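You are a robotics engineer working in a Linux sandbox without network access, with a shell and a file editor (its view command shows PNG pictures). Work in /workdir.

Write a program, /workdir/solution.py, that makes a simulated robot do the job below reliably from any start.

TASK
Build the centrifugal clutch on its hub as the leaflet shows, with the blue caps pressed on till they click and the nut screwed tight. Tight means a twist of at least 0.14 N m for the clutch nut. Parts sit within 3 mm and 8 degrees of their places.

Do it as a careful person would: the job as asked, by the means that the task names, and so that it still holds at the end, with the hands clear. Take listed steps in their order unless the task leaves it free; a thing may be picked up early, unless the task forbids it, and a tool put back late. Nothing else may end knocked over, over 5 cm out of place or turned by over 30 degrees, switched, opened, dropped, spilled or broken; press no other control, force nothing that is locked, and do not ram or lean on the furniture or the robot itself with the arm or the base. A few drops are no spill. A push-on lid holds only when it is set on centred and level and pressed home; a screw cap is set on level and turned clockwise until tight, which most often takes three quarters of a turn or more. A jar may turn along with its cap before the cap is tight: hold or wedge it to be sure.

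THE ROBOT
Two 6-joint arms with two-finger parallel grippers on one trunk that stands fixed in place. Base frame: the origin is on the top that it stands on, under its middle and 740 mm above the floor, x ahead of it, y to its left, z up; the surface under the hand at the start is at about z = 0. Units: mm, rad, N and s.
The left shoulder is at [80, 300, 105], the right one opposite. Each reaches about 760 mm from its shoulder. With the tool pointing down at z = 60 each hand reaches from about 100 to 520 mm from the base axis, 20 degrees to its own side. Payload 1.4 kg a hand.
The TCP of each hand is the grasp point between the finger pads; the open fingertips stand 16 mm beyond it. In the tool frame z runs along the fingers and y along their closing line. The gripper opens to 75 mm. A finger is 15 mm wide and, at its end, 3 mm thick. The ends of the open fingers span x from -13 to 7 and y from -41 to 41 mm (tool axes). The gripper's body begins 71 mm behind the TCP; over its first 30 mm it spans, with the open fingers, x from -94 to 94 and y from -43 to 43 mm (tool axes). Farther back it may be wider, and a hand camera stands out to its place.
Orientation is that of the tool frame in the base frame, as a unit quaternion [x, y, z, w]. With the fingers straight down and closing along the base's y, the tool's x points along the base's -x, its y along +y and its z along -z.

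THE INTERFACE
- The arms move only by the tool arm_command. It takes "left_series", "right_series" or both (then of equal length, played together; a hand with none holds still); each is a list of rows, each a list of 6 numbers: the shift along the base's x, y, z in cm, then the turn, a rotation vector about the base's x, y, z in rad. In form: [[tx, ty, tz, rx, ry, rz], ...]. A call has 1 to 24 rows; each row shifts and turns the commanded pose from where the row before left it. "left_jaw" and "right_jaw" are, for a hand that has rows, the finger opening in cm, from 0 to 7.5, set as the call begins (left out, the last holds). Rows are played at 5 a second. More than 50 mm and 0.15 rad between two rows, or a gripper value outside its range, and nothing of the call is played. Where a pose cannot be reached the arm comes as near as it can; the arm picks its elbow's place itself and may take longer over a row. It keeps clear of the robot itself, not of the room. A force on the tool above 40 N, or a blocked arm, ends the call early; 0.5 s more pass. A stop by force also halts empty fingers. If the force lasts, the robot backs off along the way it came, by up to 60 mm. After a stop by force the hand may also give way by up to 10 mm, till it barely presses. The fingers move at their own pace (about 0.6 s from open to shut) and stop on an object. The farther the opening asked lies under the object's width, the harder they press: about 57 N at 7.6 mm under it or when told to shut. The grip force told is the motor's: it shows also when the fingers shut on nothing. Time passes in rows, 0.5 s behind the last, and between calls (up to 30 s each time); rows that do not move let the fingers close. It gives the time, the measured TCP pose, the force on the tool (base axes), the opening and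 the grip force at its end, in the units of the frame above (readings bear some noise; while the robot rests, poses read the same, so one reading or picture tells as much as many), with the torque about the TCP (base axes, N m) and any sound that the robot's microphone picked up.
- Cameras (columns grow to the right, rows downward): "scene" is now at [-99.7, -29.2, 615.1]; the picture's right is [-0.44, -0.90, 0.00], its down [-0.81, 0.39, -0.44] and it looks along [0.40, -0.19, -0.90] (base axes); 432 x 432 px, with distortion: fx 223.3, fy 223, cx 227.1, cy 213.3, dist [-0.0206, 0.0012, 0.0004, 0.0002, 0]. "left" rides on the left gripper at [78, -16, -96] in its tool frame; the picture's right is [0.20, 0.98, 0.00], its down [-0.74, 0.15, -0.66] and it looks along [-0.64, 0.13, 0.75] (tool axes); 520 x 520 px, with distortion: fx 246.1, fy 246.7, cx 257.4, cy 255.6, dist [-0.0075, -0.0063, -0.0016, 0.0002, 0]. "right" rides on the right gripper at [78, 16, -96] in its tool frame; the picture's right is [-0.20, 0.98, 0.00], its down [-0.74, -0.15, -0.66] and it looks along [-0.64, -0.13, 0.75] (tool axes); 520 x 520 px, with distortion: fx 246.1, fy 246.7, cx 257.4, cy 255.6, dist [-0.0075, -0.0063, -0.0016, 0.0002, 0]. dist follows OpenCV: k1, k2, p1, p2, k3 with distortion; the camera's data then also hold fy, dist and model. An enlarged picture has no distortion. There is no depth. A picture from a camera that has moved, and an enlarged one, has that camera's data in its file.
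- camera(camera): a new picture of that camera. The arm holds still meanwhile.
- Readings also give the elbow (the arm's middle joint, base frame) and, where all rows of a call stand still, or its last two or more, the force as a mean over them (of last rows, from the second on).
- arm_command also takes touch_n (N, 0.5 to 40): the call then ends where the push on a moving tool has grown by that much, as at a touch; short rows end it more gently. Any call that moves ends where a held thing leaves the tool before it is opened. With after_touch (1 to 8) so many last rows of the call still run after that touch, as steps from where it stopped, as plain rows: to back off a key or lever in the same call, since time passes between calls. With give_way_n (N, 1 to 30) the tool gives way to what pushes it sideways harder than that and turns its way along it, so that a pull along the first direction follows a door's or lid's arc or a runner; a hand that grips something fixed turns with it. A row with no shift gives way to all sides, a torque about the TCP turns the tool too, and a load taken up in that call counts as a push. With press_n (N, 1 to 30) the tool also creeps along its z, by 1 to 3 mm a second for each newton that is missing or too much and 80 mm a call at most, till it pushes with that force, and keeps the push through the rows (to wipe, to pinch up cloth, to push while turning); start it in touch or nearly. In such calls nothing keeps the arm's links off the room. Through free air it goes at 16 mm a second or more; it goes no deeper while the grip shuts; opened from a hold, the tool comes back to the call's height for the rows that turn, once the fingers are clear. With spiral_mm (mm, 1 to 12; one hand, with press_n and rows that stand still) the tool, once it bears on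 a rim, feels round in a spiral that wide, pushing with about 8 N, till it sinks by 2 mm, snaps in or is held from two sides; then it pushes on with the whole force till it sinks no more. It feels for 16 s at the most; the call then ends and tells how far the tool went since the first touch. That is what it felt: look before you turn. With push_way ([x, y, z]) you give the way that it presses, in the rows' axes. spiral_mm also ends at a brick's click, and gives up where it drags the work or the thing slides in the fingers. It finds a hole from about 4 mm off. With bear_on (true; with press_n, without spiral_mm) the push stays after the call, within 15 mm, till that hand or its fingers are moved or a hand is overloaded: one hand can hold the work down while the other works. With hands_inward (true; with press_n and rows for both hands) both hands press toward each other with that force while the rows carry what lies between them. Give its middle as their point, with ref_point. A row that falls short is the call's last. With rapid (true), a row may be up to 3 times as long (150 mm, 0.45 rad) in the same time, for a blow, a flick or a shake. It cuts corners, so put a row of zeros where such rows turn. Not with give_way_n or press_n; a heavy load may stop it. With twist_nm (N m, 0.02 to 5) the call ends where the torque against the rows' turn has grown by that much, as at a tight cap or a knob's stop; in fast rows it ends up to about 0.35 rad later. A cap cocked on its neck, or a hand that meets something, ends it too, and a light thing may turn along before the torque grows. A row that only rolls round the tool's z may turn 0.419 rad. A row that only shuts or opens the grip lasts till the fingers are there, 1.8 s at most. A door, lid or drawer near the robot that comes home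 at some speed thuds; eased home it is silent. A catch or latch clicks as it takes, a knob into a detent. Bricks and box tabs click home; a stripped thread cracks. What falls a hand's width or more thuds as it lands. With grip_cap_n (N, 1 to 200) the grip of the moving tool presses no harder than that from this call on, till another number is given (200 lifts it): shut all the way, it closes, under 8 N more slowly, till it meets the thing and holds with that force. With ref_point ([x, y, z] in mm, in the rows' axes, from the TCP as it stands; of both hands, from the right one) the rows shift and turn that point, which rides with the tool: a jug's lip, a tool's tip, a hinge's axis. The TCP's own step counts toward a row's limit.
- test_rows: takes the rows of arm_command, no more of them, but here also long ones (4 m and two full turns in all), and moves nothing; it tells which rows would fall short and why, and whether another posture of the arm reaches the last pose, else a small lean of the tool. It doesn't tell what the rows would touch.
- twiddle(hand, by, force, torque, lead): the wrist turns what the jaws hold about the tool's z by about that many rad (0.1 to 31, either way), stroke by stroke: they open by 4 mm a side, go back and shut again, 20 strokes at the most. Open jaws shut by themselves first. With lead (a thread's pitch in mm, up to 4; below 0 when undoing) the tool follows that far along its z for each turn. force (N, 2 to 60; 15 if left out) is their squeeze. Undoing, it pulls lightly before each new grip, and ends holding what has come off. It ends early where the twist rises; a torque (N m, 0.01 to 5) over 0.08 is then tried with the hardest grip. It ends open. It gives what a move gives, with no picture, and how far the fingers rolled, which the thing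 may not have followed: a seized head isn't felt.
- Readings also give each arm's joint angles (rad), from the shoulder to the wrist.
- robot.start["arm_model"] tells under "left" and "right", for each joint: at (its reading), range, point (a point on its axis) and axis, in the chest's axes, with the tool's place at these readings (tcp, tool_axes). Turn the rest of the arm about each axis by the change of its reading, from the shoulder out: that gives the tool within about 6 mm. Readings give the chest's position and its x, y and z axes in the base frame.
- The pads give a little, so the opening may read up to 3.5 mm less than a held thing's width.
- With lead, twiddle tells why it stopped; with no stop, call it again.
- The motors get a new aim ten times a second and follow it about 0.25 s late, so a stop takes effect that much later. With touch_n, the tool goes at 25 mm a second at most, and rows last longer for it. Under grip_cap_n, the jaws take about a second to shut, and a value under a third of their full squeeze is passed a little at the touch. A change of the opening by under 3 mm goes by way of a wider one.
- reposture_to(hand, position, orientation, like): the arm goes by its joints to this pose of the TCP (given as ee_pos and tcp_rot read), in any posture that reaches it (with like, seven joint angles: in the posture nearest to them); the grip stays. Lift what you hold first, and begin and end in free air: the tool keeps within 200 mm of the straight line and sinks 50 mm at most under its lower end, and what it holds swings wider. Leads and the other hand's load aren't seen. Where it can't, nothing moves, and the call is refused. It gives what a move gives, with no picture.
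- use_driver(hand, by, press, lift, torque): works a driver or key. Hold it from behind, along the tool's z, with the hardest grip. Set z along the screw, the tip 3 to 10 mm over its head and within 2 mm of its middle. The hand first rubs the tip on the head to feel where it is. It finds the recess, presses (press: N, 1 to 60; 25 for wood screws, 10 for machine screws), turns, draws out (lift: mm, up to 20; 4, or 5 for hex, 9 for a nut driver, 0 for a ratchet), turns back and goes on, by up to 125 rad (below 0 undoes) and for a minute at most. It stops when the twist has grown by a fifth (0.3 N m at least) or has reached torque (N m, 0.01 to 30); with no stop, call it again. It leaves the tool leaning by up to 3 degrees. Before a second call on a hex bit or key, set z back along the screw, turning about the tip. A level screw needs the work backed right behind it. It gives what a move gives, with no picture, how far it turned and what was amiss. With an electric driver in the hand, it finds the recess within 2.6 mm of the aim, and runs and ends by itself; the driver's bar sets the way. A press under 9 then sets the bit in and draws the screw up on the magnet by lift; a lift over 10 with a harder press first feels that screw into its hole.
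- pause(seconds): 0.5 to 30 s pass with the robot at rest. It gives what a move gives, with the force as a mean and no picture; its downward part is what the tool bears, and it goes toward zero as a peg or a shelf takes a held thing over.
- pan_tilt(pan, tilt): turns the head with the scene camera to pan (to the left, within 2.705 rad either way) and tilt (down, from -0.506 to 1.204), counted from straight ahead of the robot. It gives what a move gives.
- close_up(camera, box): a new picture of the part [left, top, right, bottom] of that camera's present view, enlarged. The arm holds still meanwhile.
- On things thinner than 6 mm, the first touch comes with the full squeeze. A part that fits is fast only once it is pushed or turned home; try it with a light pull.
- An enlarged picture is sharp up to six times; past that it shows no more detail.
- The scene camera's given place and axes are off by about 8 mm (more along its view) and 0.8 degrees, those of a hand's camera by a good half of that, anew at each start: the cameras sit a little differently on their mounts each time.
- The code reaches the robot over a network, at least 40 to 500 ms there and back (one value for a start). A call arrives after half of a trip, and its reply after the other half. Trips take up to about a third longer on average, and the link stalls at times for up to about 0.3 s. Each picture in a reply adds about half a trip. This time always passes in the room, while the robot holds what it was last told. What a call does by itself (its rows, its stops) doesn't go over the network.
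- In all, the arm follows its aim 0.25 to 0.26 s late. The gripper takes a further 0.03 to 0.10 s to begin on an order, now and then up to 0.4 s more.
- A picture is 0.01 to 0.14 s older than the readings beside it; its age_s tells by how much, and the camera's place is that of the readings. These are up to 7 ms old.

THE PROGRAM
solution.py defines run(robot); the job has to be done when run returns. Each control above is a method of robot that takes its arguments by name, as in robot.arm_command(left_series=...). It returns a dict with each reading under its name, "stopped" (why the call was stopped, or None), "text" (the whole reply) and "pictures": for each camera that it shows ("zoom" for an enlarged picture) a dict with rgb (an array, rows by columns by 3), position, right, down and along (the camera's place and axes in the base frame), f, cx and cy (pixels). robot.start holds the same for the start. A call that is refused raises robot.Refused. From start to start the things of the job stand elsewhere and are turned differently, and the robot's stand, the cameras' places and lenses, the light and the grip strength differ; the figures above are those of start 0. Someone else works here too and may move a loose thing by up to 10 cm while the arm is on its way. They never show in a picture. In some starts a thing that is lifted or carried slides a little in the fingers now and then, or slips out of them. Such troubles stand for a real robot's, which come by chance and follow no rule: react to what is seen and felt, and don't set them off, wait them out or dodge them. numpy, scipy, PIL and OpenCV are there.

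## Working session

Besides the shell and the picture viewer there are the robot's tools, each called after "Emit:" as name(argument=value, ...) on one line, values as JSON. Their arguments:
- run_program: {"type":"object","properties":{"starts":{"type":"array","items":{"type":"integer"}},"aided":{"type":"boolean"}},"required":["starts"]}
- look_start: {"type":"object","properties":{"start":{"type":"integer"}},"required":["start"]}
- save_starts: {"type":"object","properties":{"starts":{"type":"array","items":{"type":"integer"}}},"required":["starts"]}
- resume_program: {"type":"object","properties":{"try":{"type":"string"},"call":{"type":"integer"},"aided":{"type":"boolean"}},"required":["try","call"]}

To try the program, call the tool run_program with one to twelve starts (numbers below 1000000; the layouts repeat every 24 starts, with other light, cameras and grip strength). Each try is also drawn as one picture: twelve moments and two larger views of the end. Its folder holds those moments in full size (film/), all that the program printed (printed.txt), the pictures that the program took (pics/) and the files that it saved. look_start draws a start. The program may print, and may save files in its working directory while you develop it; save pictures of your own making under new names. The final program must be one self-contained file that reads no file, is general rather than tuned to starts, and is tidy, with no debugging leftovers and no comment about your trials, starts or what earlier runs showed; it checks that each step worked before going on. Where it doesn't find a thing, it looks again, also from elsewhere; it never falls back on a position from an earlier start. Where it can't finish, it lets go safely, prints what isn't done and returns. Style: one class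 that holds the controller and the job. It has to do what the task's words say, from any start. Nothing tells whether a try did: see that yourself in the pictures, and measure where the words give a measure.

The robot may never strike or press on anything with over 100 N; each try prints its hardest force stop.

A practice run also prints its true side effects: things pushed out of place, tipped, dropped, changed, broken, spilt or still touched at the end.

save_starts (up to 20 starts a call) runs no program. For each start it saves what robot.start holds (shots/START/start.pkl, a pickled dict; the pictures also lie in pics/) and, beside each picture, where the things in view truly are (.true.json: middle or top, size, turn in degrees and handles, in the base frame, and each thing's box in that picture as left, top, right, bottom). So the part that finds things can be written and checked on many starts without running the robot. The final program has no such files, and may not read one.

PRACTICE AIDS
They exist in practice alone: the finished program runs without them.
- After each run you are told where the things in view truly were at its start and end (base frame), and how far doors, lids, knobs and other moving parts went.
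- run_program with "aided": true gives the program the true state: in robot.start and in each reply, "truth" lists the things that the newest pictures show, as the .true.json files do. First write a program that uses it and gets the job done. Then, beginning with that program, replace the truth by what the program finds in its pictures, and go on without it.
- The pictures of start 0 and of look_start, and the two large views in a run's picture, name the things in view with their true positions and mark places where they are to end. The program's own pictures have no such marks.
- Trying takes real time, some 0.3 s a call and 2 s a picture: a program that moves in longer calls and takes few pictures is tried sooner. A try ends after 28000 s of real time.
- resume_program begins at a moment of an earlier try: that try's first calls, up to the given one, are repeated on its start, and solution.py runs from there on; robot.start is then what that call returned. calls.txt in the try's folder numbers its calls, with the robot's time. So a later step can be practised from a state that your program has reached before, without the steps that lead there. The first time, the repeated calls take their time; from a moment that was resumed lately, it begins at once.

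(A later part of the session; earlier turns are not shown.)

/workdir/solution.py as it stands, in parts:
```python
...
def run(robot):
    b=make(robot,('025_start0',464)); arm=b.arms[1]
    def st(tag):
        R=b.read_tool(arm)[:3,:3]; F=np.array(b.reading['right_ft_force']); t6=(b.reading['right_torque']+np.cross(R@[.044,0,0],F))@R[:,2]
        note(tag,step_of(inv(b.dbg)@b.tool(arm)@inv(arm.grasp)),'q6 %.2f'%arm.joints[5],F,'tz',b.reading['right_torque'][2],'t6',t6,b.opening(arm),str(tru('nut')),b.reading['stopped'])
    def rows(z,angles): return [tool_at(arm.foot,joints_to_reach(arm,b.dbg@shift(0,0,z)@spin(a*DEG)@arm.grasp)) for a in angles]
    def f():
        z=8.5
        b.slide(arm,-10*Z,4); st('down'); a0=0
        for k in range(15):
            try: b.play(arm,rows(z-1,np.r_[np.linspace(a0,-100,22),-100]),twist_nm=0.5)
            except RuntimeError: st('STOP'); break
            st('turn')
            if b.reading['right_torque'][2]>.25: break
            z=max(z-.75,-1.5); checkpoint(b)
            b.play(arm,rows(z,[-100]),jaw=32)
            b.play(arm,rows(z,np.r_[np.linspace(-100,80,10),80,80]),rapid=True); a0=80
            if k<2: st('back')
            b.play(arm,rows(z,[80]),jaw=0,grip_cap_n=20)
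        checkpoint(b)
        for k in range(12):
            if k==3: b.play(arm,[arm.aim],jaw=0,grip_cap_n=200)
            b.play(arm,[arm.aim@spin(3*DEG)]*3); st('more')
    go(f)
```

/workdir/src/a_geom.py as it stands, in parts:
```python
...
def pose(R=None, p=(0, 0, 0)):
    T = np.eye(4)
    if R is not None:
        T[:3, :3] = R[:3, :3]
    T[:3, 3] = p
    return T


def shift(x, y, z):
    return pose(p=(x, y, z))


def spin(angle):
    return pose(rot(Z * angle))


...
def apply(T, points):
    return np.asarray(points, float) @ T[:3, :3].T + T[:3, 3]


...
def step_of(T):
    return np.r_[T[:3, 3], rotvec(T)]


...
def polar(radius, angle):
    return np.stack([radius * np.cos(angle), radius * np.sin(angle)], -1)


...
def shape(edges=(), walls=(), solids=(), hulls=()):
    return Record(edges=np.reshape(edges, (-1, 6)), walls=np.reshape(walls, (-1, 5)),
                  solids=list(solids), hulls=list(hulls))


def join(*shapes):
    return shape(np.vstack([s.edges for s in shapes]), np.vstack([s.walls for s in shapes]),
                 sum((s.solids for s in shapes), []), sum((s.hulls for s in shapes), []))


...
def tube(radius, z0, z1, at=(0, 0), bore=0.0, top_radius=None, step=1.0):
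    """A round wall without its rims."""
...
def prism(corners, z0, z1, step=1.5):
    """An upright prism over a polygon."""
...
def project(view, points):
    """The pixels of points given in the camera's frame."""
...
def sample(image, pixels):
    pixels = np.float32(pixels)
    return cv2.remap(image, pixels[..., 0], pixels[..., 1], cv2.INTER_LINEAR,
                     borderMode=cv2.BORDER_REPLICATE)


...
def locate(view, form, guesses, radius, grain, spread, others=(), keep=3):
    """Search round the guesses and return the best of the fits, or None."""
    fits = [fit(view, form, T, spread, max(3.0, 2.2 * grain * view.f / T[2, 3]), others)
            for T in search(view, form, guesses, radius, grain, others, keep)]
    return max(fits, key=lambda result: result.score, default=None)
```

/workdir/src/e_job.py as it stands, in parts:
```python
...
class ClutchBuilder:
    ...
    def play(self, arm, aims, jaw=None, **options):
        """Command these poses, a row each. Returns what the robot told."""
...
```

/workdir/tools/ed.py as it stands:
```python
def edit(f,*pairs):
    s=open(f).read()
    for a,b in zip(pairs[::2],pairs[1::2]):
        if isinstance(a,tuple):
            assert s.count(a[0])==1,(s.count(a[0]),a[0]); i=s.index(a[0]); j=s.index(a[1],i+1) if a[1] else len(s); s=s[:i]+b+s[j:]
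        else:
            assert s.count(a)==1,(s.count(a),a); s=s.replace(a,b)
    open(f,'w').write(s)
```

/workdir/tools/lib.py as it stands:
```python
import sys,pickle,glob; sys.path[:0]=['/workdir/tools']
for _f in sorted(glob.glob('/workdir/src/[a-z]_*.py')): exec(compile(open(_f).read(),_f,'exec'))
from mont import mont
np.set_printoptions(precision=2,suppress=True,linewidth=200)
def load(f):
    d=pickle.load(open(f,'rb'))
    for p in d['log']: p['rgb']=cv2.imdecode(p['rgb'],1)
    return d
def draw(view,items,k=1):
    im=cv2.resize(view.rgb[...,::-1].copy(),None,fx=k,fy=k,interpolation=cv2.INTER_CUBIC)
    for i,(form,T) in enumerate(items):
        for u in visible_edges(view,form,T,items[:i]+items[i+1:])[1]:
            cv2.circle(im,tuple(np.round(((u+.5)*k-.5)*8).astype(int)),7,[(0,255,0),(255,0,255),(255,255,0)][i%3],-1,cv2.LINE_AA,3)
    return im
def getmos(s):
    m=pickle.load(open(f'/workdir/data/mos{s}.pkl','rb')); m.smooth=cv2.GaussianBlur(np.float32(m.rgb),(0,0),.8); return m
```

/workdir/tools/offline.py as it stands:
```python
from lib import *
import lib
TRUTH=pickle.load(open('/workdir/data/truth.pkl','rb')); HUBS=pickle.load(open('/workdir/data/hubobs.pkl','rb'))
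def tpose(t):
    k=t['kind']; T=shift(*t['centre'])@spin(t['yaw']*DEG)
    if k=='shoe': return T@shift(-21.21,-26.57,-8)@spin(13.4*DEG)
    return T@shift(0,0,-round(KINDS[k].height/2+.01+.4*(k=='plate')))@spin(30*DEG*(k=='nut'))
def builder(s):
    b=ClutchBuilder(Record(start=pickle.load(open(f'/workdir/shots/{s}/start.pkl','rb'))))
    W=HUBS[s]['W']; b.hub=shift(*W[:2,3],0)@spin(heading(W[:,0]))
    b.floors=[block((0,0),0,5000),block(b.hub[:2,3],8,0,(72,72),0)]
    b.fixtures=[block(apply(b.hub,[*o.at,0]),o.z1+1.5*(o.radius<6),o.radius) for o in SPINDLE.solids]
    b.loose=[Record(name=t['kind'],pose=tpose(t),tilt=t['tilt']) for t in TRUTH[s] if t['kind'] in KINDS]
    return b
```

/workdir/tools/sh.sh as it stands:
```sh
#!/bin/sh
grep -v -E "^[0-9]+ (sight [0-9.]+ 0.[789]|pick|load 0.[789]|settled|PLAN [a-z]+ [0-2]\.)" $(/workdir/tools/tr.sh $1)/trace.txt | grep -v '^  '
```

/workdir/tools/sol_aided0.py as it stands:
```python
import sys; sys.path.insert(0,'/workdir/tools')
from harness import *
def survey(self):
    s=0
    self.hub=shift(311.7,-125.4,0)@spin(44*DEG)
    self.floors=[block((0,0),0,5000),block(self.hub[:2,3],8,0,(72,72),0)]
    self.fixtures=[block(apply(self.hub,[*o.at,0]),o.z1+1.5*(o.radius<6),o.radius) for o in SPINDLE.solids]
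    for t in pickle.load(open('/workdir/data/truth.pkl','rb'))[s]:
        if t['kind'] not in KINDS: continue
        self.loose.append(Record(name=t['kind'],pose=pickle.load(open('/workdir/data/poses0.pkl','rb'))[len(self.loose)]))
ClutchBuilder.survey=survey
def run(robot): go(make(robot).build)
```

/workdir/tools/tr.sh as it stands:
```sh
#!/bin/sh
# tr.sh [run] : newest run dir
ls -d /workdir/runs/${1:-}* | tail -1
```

```bash
cd /workdir && tools/sh.sh | tail -22
```

```text
506 turn [-0.5 -0.5 3.0 0.6 -1.0 -99.3] q6 1.44 [-0.4 0.2 1.0] tz 0.05 t6 -0.06 18.60 [([310.0, -130.0, 101.0], -26.0, 0)] None
506 CK t=187 clock 845.40
510 turn [-0.2 -0.6 2.2 0.8 -1.1 -99.4] q6 1.44 [0.4 0.3 0.5] tz 0.07 t6 -0.05 18.60 [([310.0, -130.0, 101.0], 154.0, 0)] None
510 CK t=207 clock 857.70
514 turn [1.1 15.6 1.5 3.1 1.4 -100.3] q6 1.44 [5.2 -1.0 3.0] tz 0.03 t6 0.14 7.80 [([310.0, -130.0, 100.0], 60.0, 0)] None
514 CK t=230 clock 871.80
518 TEXT arm_command stopped in row 14 (right hand): the held thing left the tool; the commanded pose is now the measured one
518 STOP [-18.0 5.1 1.2 0.6 3.4 -13.5] q6 0.07 [-1.0 -0.8 -0.6] tz -0.03 t6 0.02 0.00 [([310.0, -130.0, 100.0], 60.0, 0)] stopped in row 14 (right hand): the held thing left the tool; the commanded pose is now the measured one
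518 CK t=246 clock 882.50
519 more [-18.2 4.8 1.1 0.6 3.4 -16.2] q6 0.11 [0.2 1.6 0.4] tz 0.03 t6 0.03 0.00 [([310.0, -130.0, 100.0], 60.0, 0)] None
520 more [-18.2 4.9 1.0 0.6 3.3 -19.4] q6 0.16 [1.3 2.0 0.7] tz 0.02 t6 0.03 0.00 [([310.0, -130.0, 100.0], 60.0, 0)] None
521 more [-18.3 4.9 1.1 0.5 3.3 -22.3] q6 0.20 [0.8 1.0 0.2] tz -0.02 t6 0.05 0.00 [([310.0, -130.0, 100.0], 60.0, 0)] None
523 more [-18.4 4.7 1.0 0.2 3.6 -25.3] q6 0.25 [-0.1 0.7 -0.5] tz 0.00 t6 0.03 0.00 [([310.0, -130.0, 100.0], 60.0, 0)] None
524 more [-18.3 5.1 1.0 0.1 3.5 -28.3] q6 0.30 [0.4 0.6 -0.1] tz 0.02 t6 0.00 0.00 [([310.0, -130.0, 100.0], 60.0, 0)] None
525 more [-18.2 5.5 1.1 0.1 3.2 -31.2] q6 0.34 [0.6 0.4 -0.7] tz 0.02 t6 -0.01 0.00 [([310.0, -130.0, 100.0], 60.0, 0)] None
526 more [-18.3 5.5 1.2 0.0 3.4 -34.4] q6 0.39 [-0.2 -0.1 -1.5] tz 0.01 t6 -0.01 0.00 [([310.0, -130.0, 100.0], 60.0, 0)] None
527 more [-18.3 5.7 1.2 -0.2 3.8 -37.3] q6 0.43 [-1.0 0.7 -0.3] tz 0.02 t6 0.01 0.00 [([310.0, -130.0, 100.0], 60.0, 0)] None
528 more [-18.4 6.0 1.2 -0.3 3.8 -40.3] q6 0.48 [2.1 0.8 0.6] tz 0.00 t6 0.03 0.00 [([310.0, -130.0, 100.0], 60.0, 0)] None
529 more [-18.4 6.0 1.2 -0.3 3.5 -43.2] q6 0.52 [0.3 1.2 0.2] tz -0.01 t6 0.06 0.00 [([310.0, -130.0, 100.0], 60.0, 0)] None
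530 more [-18.4 6.2 1.1 -0.5 3.5 -46.6] q6 0.58 [1.2 1.4 0.7] tz 0.02 t6 0.04 0.00 [([310.0, -130.0, 100.0], 60.0, 0)] None
531 more [-18.1 6.8 1.2 -0.6 3.6 -49.7] q6 0.62 [-0.1 1.2 0.6] tz -0.02 t6 0.07 0.00 [([310.0, -130.0, 100.0], 60.0, 0)] None
531 END t=276
```

```bash
cd /workdir && python3 - <<'EOF'
import sys; sys.path.insert(0,'tools')
from ed import edit
edit('solution.py',"('025_start0',464)","('029_start0',510)",("    def f():",None),'''    def f():
        z=-1.5
        b.play(arm,rows(z,[-100]),jaw=32)
        b.play(arm,rows(z,np.r_[np.linspace(-100,80,10),80,80]),rapid=True)
        b.play(arm,rows(z,[80]),jaw=0,grip_cap_n=200)
        b.play(arm,rows(z,np.linspace(80,10,12))); st('pre')
        for a in range(7,-45,-3):
            b.play(arm,rows(z,[a]*3)); st('a %d'%a)
    go(f)
''')
EOF
```

```text
(no output)
```

Emit:
resume_program(try="029_start0", call=510, aided=true)

```text
start 0: the program ran to its end; ended at 895 s after 22 calls; force stops 0; side effects: cl nut is still touched; picture: runs/030_start0/film.png
truly, at the start (base frame, mm): clutch shoe middle [165.0, -340.0, 8.0], turned -107.0 degrees; clutch shoe middle [434.0, -150.0, 8.0], turned 77.0 degrees; bronze pivot bush middle [255.0, 162.0, 17.0], turned -33.0 degrees; clutch shoe middle [249.0, -364.0, 8.0], turned -4.0 degrees; side plate middle [129.0, -520.0, 6.0], turned 174.0 degrees; needle bearing middle [311.0, -258.0, 24.0], turned 56.0 degrees; sprocket drum middle [451.0, -295.0, 24.0], turned 9.0 degrees; thrust washer middle [313.0, 38.0, 16.0], turned -103.0 degrees; blue retaining cap middle [250.0, 111.0, 14.0], turned -120.0 degrees; blue retaining cap middle [106.0, 170.0, 5.0], turned 134.0 degrees; clutch nut middle [264.0, -263.0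, 8.0], turned 19.0 degrees; hand cleaner tin middle [665.0, 270.0, 50.0], turned -100.0 degrees; clutch leaflet middle [629.0, -130.0, 133.0], turned -90.0 degrees; rusty recoil spring middle [570.0, 520.0, 7.0], turned -90.0 degrees; scrap tray middle [170.0, 515.0, 14.0], turned -90.0 degrees; gasket set carton middle [675.0, -630.0, 55.0], turned -94.0 degrees
truly, at the end (base frame, mm): sprocket drum middle [310.0, -130.0, 65.0], turned 14.0 degrees; thrust washer middle [310.0, -131.0, 91.0], turned -119.0 degrees; clutch nut middle [310.0, -130.0, 100.0], turned 42.0 degrees; clutch leaflet middle [629.0, -130.0, 133.0], turned -90.0 degrees
```

```bash
cd /workdir && tools/sh.sh | tail -24
```

```text
514 pre [1.5 0.8 1.0 -0.4 -1.2 10.2] q6 -0.30 [3.1 2.9 1.8] tz 0.06 t6 -0.10 18.10 [([310.0, -130.0, 100.0], 84.0, 0)] None
515 a 7 [1.5 0.4 0.8 -0.2 -1.3 7.4] q6 -0.26 [0.1 -0.3 0.3] tz 0.08 t6 -0.10 18.10 [([310.0, -130.0, 100.0], 81.0, 0)] None
516 a 4 [1.5 0.4 0.8 -0.1 -1.2 4.5] q6 -0.21 [-0.6 0.3 0.1] tz 0.04 t6 -0.02 18.10 [([310.0, -130.0, 100.0], 78.0, 0)] None
517 a 1 [1.6 0.7 0.9 -0.1 -1.2 1.9] q6 -0.17 [-2.6 -1.7 -0.8] tz 0.07 t6 -0.05 18.10 [([310.0, -130.0, 100.0], 75.0, 0)] None
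518 a -2 [1.6 0.9 0.8 -0.2 -1.3 -1.1] q6 -0.13 [-5.0 -4.3 0.7] tz 0.09 t6 -0.08 18.10 [([310.0, -130.0, 100.0], 72.0, 0)] None
519 a -5 [1.6 0.5 0.8 -0.2 -1.3 -3.6] q6 -0.09 [-1.9 -2.6 -0.4] tz 0.13 t6 -0.17 18.10 [([310.0, -130.0, 100.0], 70.0, 0)] None
520 a -8 [1.5 0.5 0.8 -0.2 -1.2 -6.5] q6 -0.04 [-1.9 -2.1 0.4] tz 0.18 t6 -0.21 18.10 [([310.0, -130.0, 100.0], 67.0, 0)] None
521 a -11 [1.5 0.6 0.8 -0.2 -1.2 -8.9] q6 -0.01 [-2.3 -1.8 0.5] tz 0.21 t6 -0.22 18.10 [([310.0, -130.0, 100.0], 65.0, 0)] None
522 a -14 [1.5 0.2 1.1 -0.2 -1.1 -11.7] q6 0.04 [1.8 -0.2 -0.8] tz 0.34 t6 -0.40 18.10 [([310.0, -130.0, 100.0], 62.0, 0)] None
523 a -17 [1.6 0.1 1.1 -0.1 -1.3 -14.3] q6 0.08 [-0.9 -1.5 -0.2] tz 0.29 t6 -0.34 18.10 [([310.0, -130.0, 100.0], 60.0, 0)] None
524 a -20 [1.5 0.1 1.0 -0.2 -1.4 -16.7] q6 0.11 [-2.9 -1.7 -0.2] tz 0.39 t6 -0.41 18.10 [([310.0, -130.0, 100.0], 58.0, 0)] None
525 a -23 [1.5 0.0 1.0 -0.1 -1.5 -19.4] q6 0.16 [-2.7 -1.5 -0.6] tz 0.43 t6 -0.45 18.10 [([310.0, -130.0, 100.0], 55.0, 0)] None
526 a -26 [1.5 -0.0 1.1 -0.1 -1.6 -22.0] q6 0.20 [-1.1 -1.8 -0.8] tz 0.51 t6 -0.58 18.10 [([310.0, -130.0, 100.0], 53.0, 0)] None
527 a -29 [1.4 -0.2 0.9 -0.0 -1.6 -24.1] q6 0.23 [1.3 0.3 0.1] tz 0.63 t6 -0.65 18.10 [([310.0, -130.0, 100.0], 51.0, 0)] None
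528 a -32 [1.4 -0.2 0.9 0.2 -1.7 -26.7] q6 0.27 [0.4 -1.1 0.6] tz 0.66 t6 -0.73 18.40 [([310.0, -130.0, 100.0], 49.0, 0)] None
529 a -35 [1.3 -0.2 1.0 0.2 -1.6 -29.2] q6 0.31 [-0.4 -1.4 -0.4] tz 0.75 t6 -0.82 18.40 [([310.0, -130.0, 100.0], 47.0, 0)] None
530 a -38 [1.4 -0.3 0.9 0.1 -1.7 -31.5] q6 0.35 [0.0 -0.5 -0.8] tz 0.85 t6 -0.88 18.40 [([310.0, -130.0, 100.0], 45.0, 0)] None
531 a -41 [1.3 -0.4 0.9 0.1 -1.7 -34.4] q6 0.39 [1.5 -0.6 -0.7] tz 0.88 t6 -0.93 18.60 [([310.0, -130.0, 100.0], 43.0, 0)] None
532 a -44 [1.4 -0.6 0.9 0.2 -1.6 -36.9] q6 0.43 [0.7 0.2 -0.9] tz 0.96 t6 -0.96 18.60 [([310.0, -130.0, 100.0], 42.0, 0)] None
532 END t=224
```

```bash
cd /workdir
python3 - <<'EOF'
import cv2,numpy as np
ims=[cv2.putText(cv2.resize(cv2.imread(f'data/mos{s}.png'),(500,310),interpolation=cv2.INTER_AREA),str(s),(5,25),0,.9,(0,255,255),2) for s in range(24)]
cv2.imwrite('view/m.png',np.vstack([np.hstack(ims[i:i+4]) for i in range(0,24,4)]))
EOF
```

```text
(no output)
```

View /workdir/view/m.png

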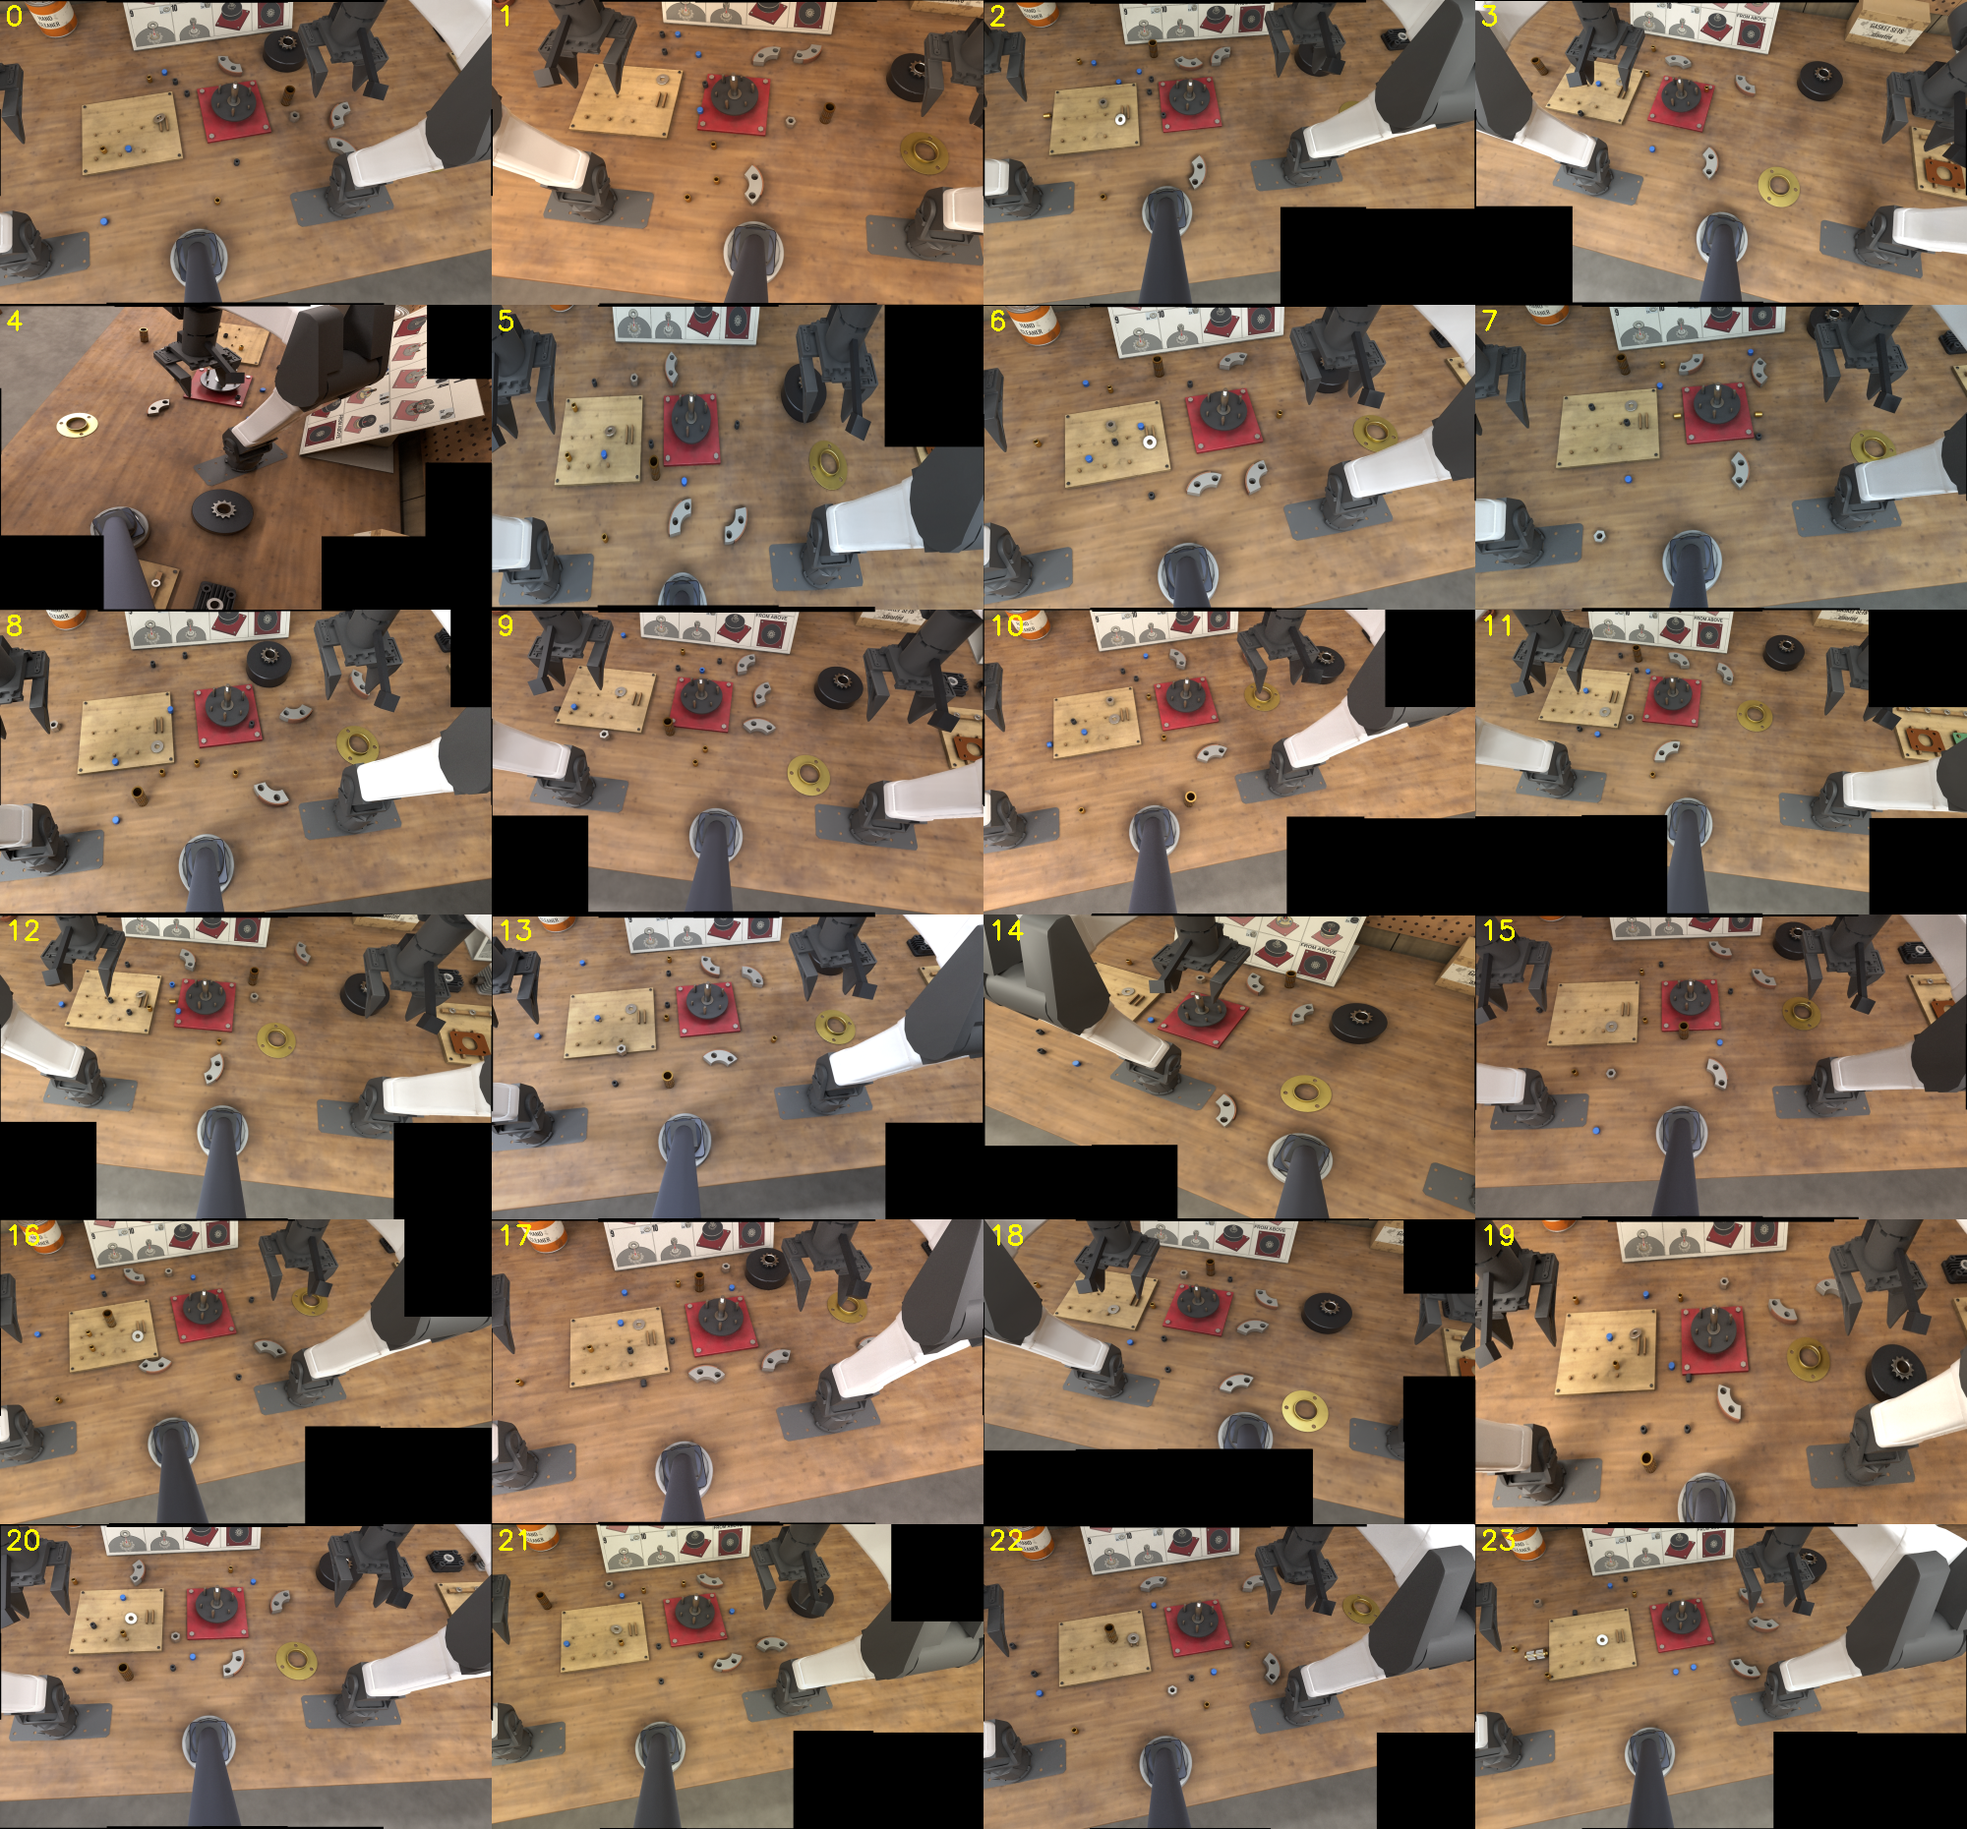

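```bash
cd /workdir && cat > tools/board.py <<'EOF'
from offline import *
B=prism([[-75,-108.5],[75,-108.5],[75,108.5],[-75,108.5]],0,9,4); ims=[]
for s in range(24):
    m=getmos(s); W=HUBS[s]['W']@spin(-HUBS[s]['phase']); 
    best=None
    for q in range(4) if s==4 else [0]:
        G=inv(m.pose)@W@spin(q*np.pi/2)
        r=locate(m,B,[G@shift(-10,230,0)@spin(a*DEG) for a in range(-10,11,2)],40,2,[9,9,3,.01,.01,.1])
        if r and (best is None or r.score>best[0].score): best=r,G
    r,G=best; print(s,'%.2f'%r.score,step_of(inv(G)@r.pose)/UNITS[6:12])
    g=np.dstack(np.meshgrid(np.arange(85,-85,-.25),np.arange(120,-120,-.25),indexing='ij')); g=np.dstack([g,np.full(g.shape[:2],17.)])
    ims.append(sample(m.rgb,project(m,apply(r.pose,g)))[...,::-1])
cv2.imwrite('view/m.png',np.hstack([np.uint8(np.median(ims,0)),ims[22]]))
EOF
python3 tools/board.py
```

```text
0 0.68 [-20.16 239.43 -11.58  -0.06   0.14  -0.09]
1 0.52 [-21.91 238.73  -7.71  -0.19  -0.03   0.01]
2 0.56 [-21.74 240.96 -10.17   0.23   0.06   0.23]
3 0.54 [-22.8  236.53  -5.62  -0.17   0.07  -0.12]
4 0.56 [  0.04 235.46  -0.45  -0.21  -0.03   0.05]
5 0.52 [-22.73 235.89  -6.12  -0.14  -0.01  -0.03]
6 0.59 [-18.79 239.67 -14.31  -0.98  -0.04   0.22]
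7 0.54 [-20.11 240.36 -11.25  -0.08   0.08  -0.01]
8 0.69 [-22.44 235.14  -5.53  -0.03  -0.21  -0.01]
9 0.64 [-22.66 241.82  -7.34   0.08   0.32   0.17]
10 0.70 [-17.99 240.07 -15.22  -0.29  -0.3   -0.16]
11 0.62 [-23.01 238.82  -6.46  -0.07   0.18   0.07]
12 0.52 [-24.35 233.84  -1.74   0.27  -0.36  -0.17]
13 0.65 [-22.86 234.85  -5.08   0.05  -0.08   0.03]
14 0.33 [ -3.42 235.74   5.2    0.04  -0.08   0.  ]
15 0.46 [-20.68 230.89  -6.26   0.4   -0.67   0.28]
16 0.74 [-17.94 239.82 -14.86  -0.24  -0.22  -0.15]
17 0.65 [-20.61 239.8  -10.32  -0.1    0.13  -0.05]
18 0.52 [-23.07 237.66  -5.22  -0.1    0.12  -0.03]
19 0.63 [-22.58 235.78  -5.72   0.16   0.11   0.21]
20 0.46 [-21.56 241.36 -14.31  -0.65  -0.24  -0.17]
21 0.73 [-17.7  240.15 -15.37  -0.11  -0.32  -0.13]
22 0.60 [-20.76 236.25  -8.17   0.42   0.26   0.4 ]
23 0.59 [-20.53 237.24  -7.28   0.16   0.07   0.01]
```

View /workdir/view/m.png

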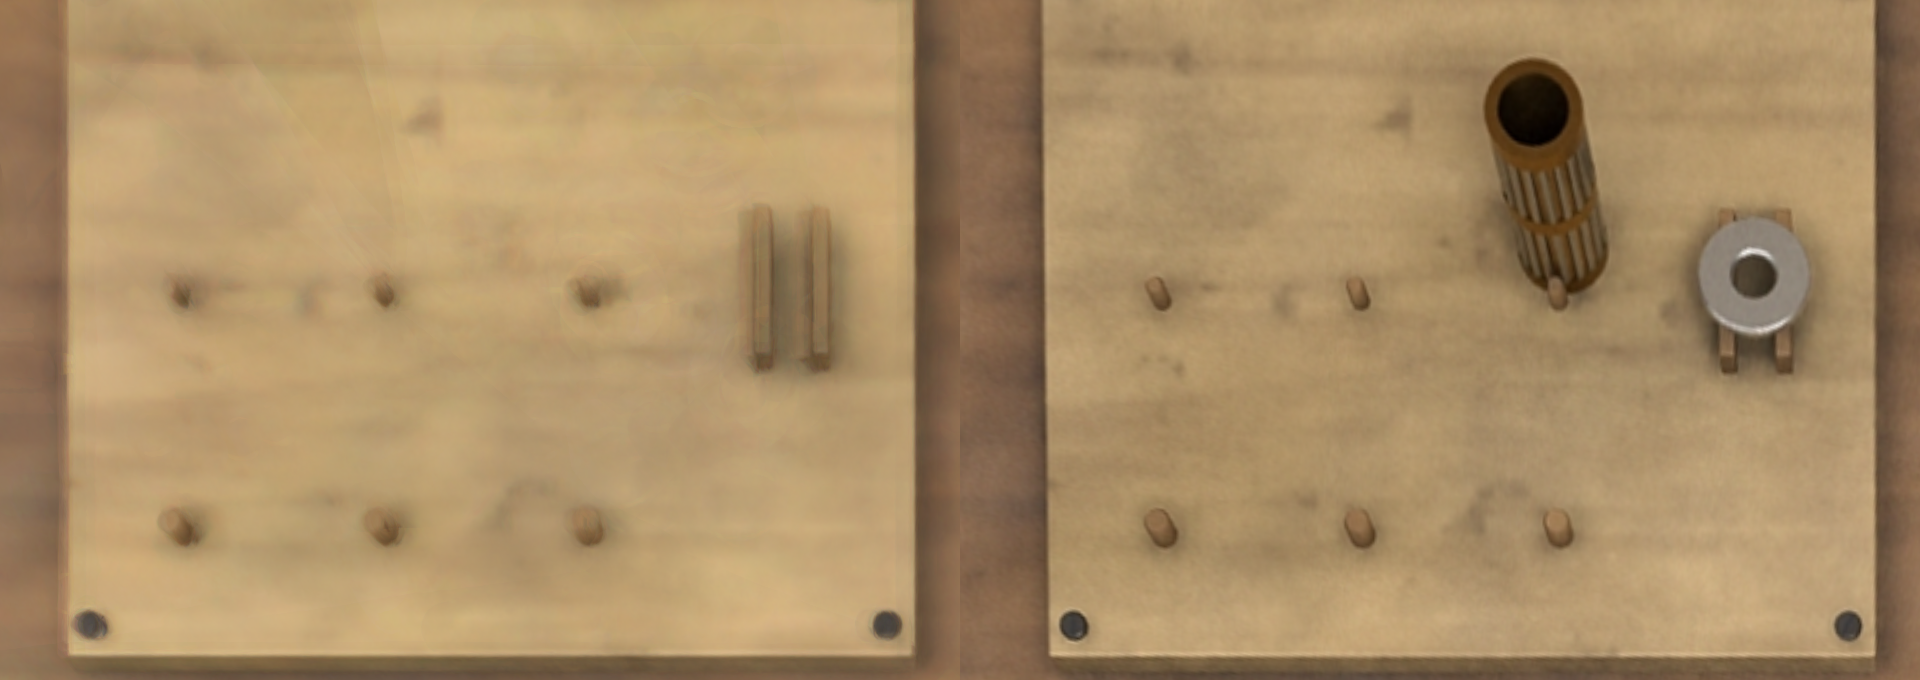

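```bash
cd /workdir && cat > tools/board.py <<'EOF'
from offline import *
def form(p):
    x0,x1,y0,y1,top,half,btop=p
    return join(prism([[x0,y0],[x1,y0],[x1,y1],[x0,y1]],0.5,top,4),prism(polar(half*2**.5,(45+90*np.arange(4))*DEG),.7,btop,3),tube(49.85, 33.7, DISC_TOP), rim(49.85, DISC_TOP),tube(7.5, 41.3, 87),rim(4.35, SHAFT_TOP),rim(14.2,41.3))
p=np.array([-92,92,127,337,9,72,8.]); M={s:getmos(s) for s in range(24) if s not in(4,14,3)}
T={s:inv(m.pose)@HUBS[s]['W']@spin(-HUBS[s]['phase']) for s,m in M.items()}
def rect(z,res=.25):
    g=np.dstack(np.meshgrid(np.arange(110,-110,-res),np.arange(350,110,-res),indexing='ij')); g=np.dstack([g,np.full(g.shape[:2],z)])
    return np.uint8(np.median([sample(m.rgb,project(m,apply(T[s],g)))[...,::-1] for s,m in M.items()],0))
im=cv2.GaussianBlur(np.float32(rect(9)[...,1]),(0,0),2); a=np.diff(im[:,300:600].mean(1)); b=np.diff(im[100:300].mean(0))
p[:4]=110-.25*a.argmin(),110-.25*a.argmax(),350-.25*b.argmin(),350-.25*b.argmax(); print(p)
def score(p,keep=False):
    F=form(p); R={s:fit(m,F,T[s],[3,3,3,.01,.01,.01],6 if keep else 3) for s,m in M.items()}
    if keep: T.update({s:r.pose for s,r in R.items()})
    return np.mean([r.score for r in R.values()])
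for step in(1,1,.5,.5,.25):
    score(p,True); best=score(p)
    for i in range(7):
        for d in(step,-step):
            q=p.copy(); q[i]+=d; v=score(q)
            if v>best: best,p=v,q; break
    print(p,best)
cv2.imwrite('view/m.png',np.hstack([rect(9),rect(17.5)]))
pickle.dump({s:M[s].pose@T[s] for s in M},open('data/bench.pkl','wb'))
for s in list(M)[:8]: print(s,step_of(M[s].pose@T[s])/UNITS[6:12])
EOF
time python3 tools/board.py
```

```text
[-100.5    74.75  131.    342.      9.     72.      8.  ]
[-100.5    74.75  131.    341.      8.     72.      7.  ] 0.8559858755592192
[-100.5    74.75  131.    342.      8.     72.      7.  ] 0.8678019444830312
[-100.     75.25  131.    342.      8.     72.      7.5 ] 0.8748795130567137
[-100.     75.25  131.    342.      8.     72.      7.5 ] 0.8747962913679178
[-100.     75.5   131.    342.      7.75   72.      7.5 ] 0.8760290074404231
0 [ 312.67 -136.64   -9.33    0.06   -0.63   -0.18]
1 [316.8   73.24  -0.96  -0.63  -0.14  -0.22]
2 [267.12 -82.31   7.95  -0.14  -0.91  -0.56]
5 [295.39 -23.95   4.8   -0.29  -0.31   0.14]
6 [ 307.52 -132.68   -2.47    0.16    0.46    0.37]
7 [307.21 -73.13  -6.8   -0.08  -0.29   0.14]
8 [324.02 -78.03  -8.08  -0.47  -0.54   0.65]
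9 [302.46  79.71  12.22   0.45  -0.11  -0.28]
real	0m20.396s
user	0m19.300s
sys	0m1.203s
```

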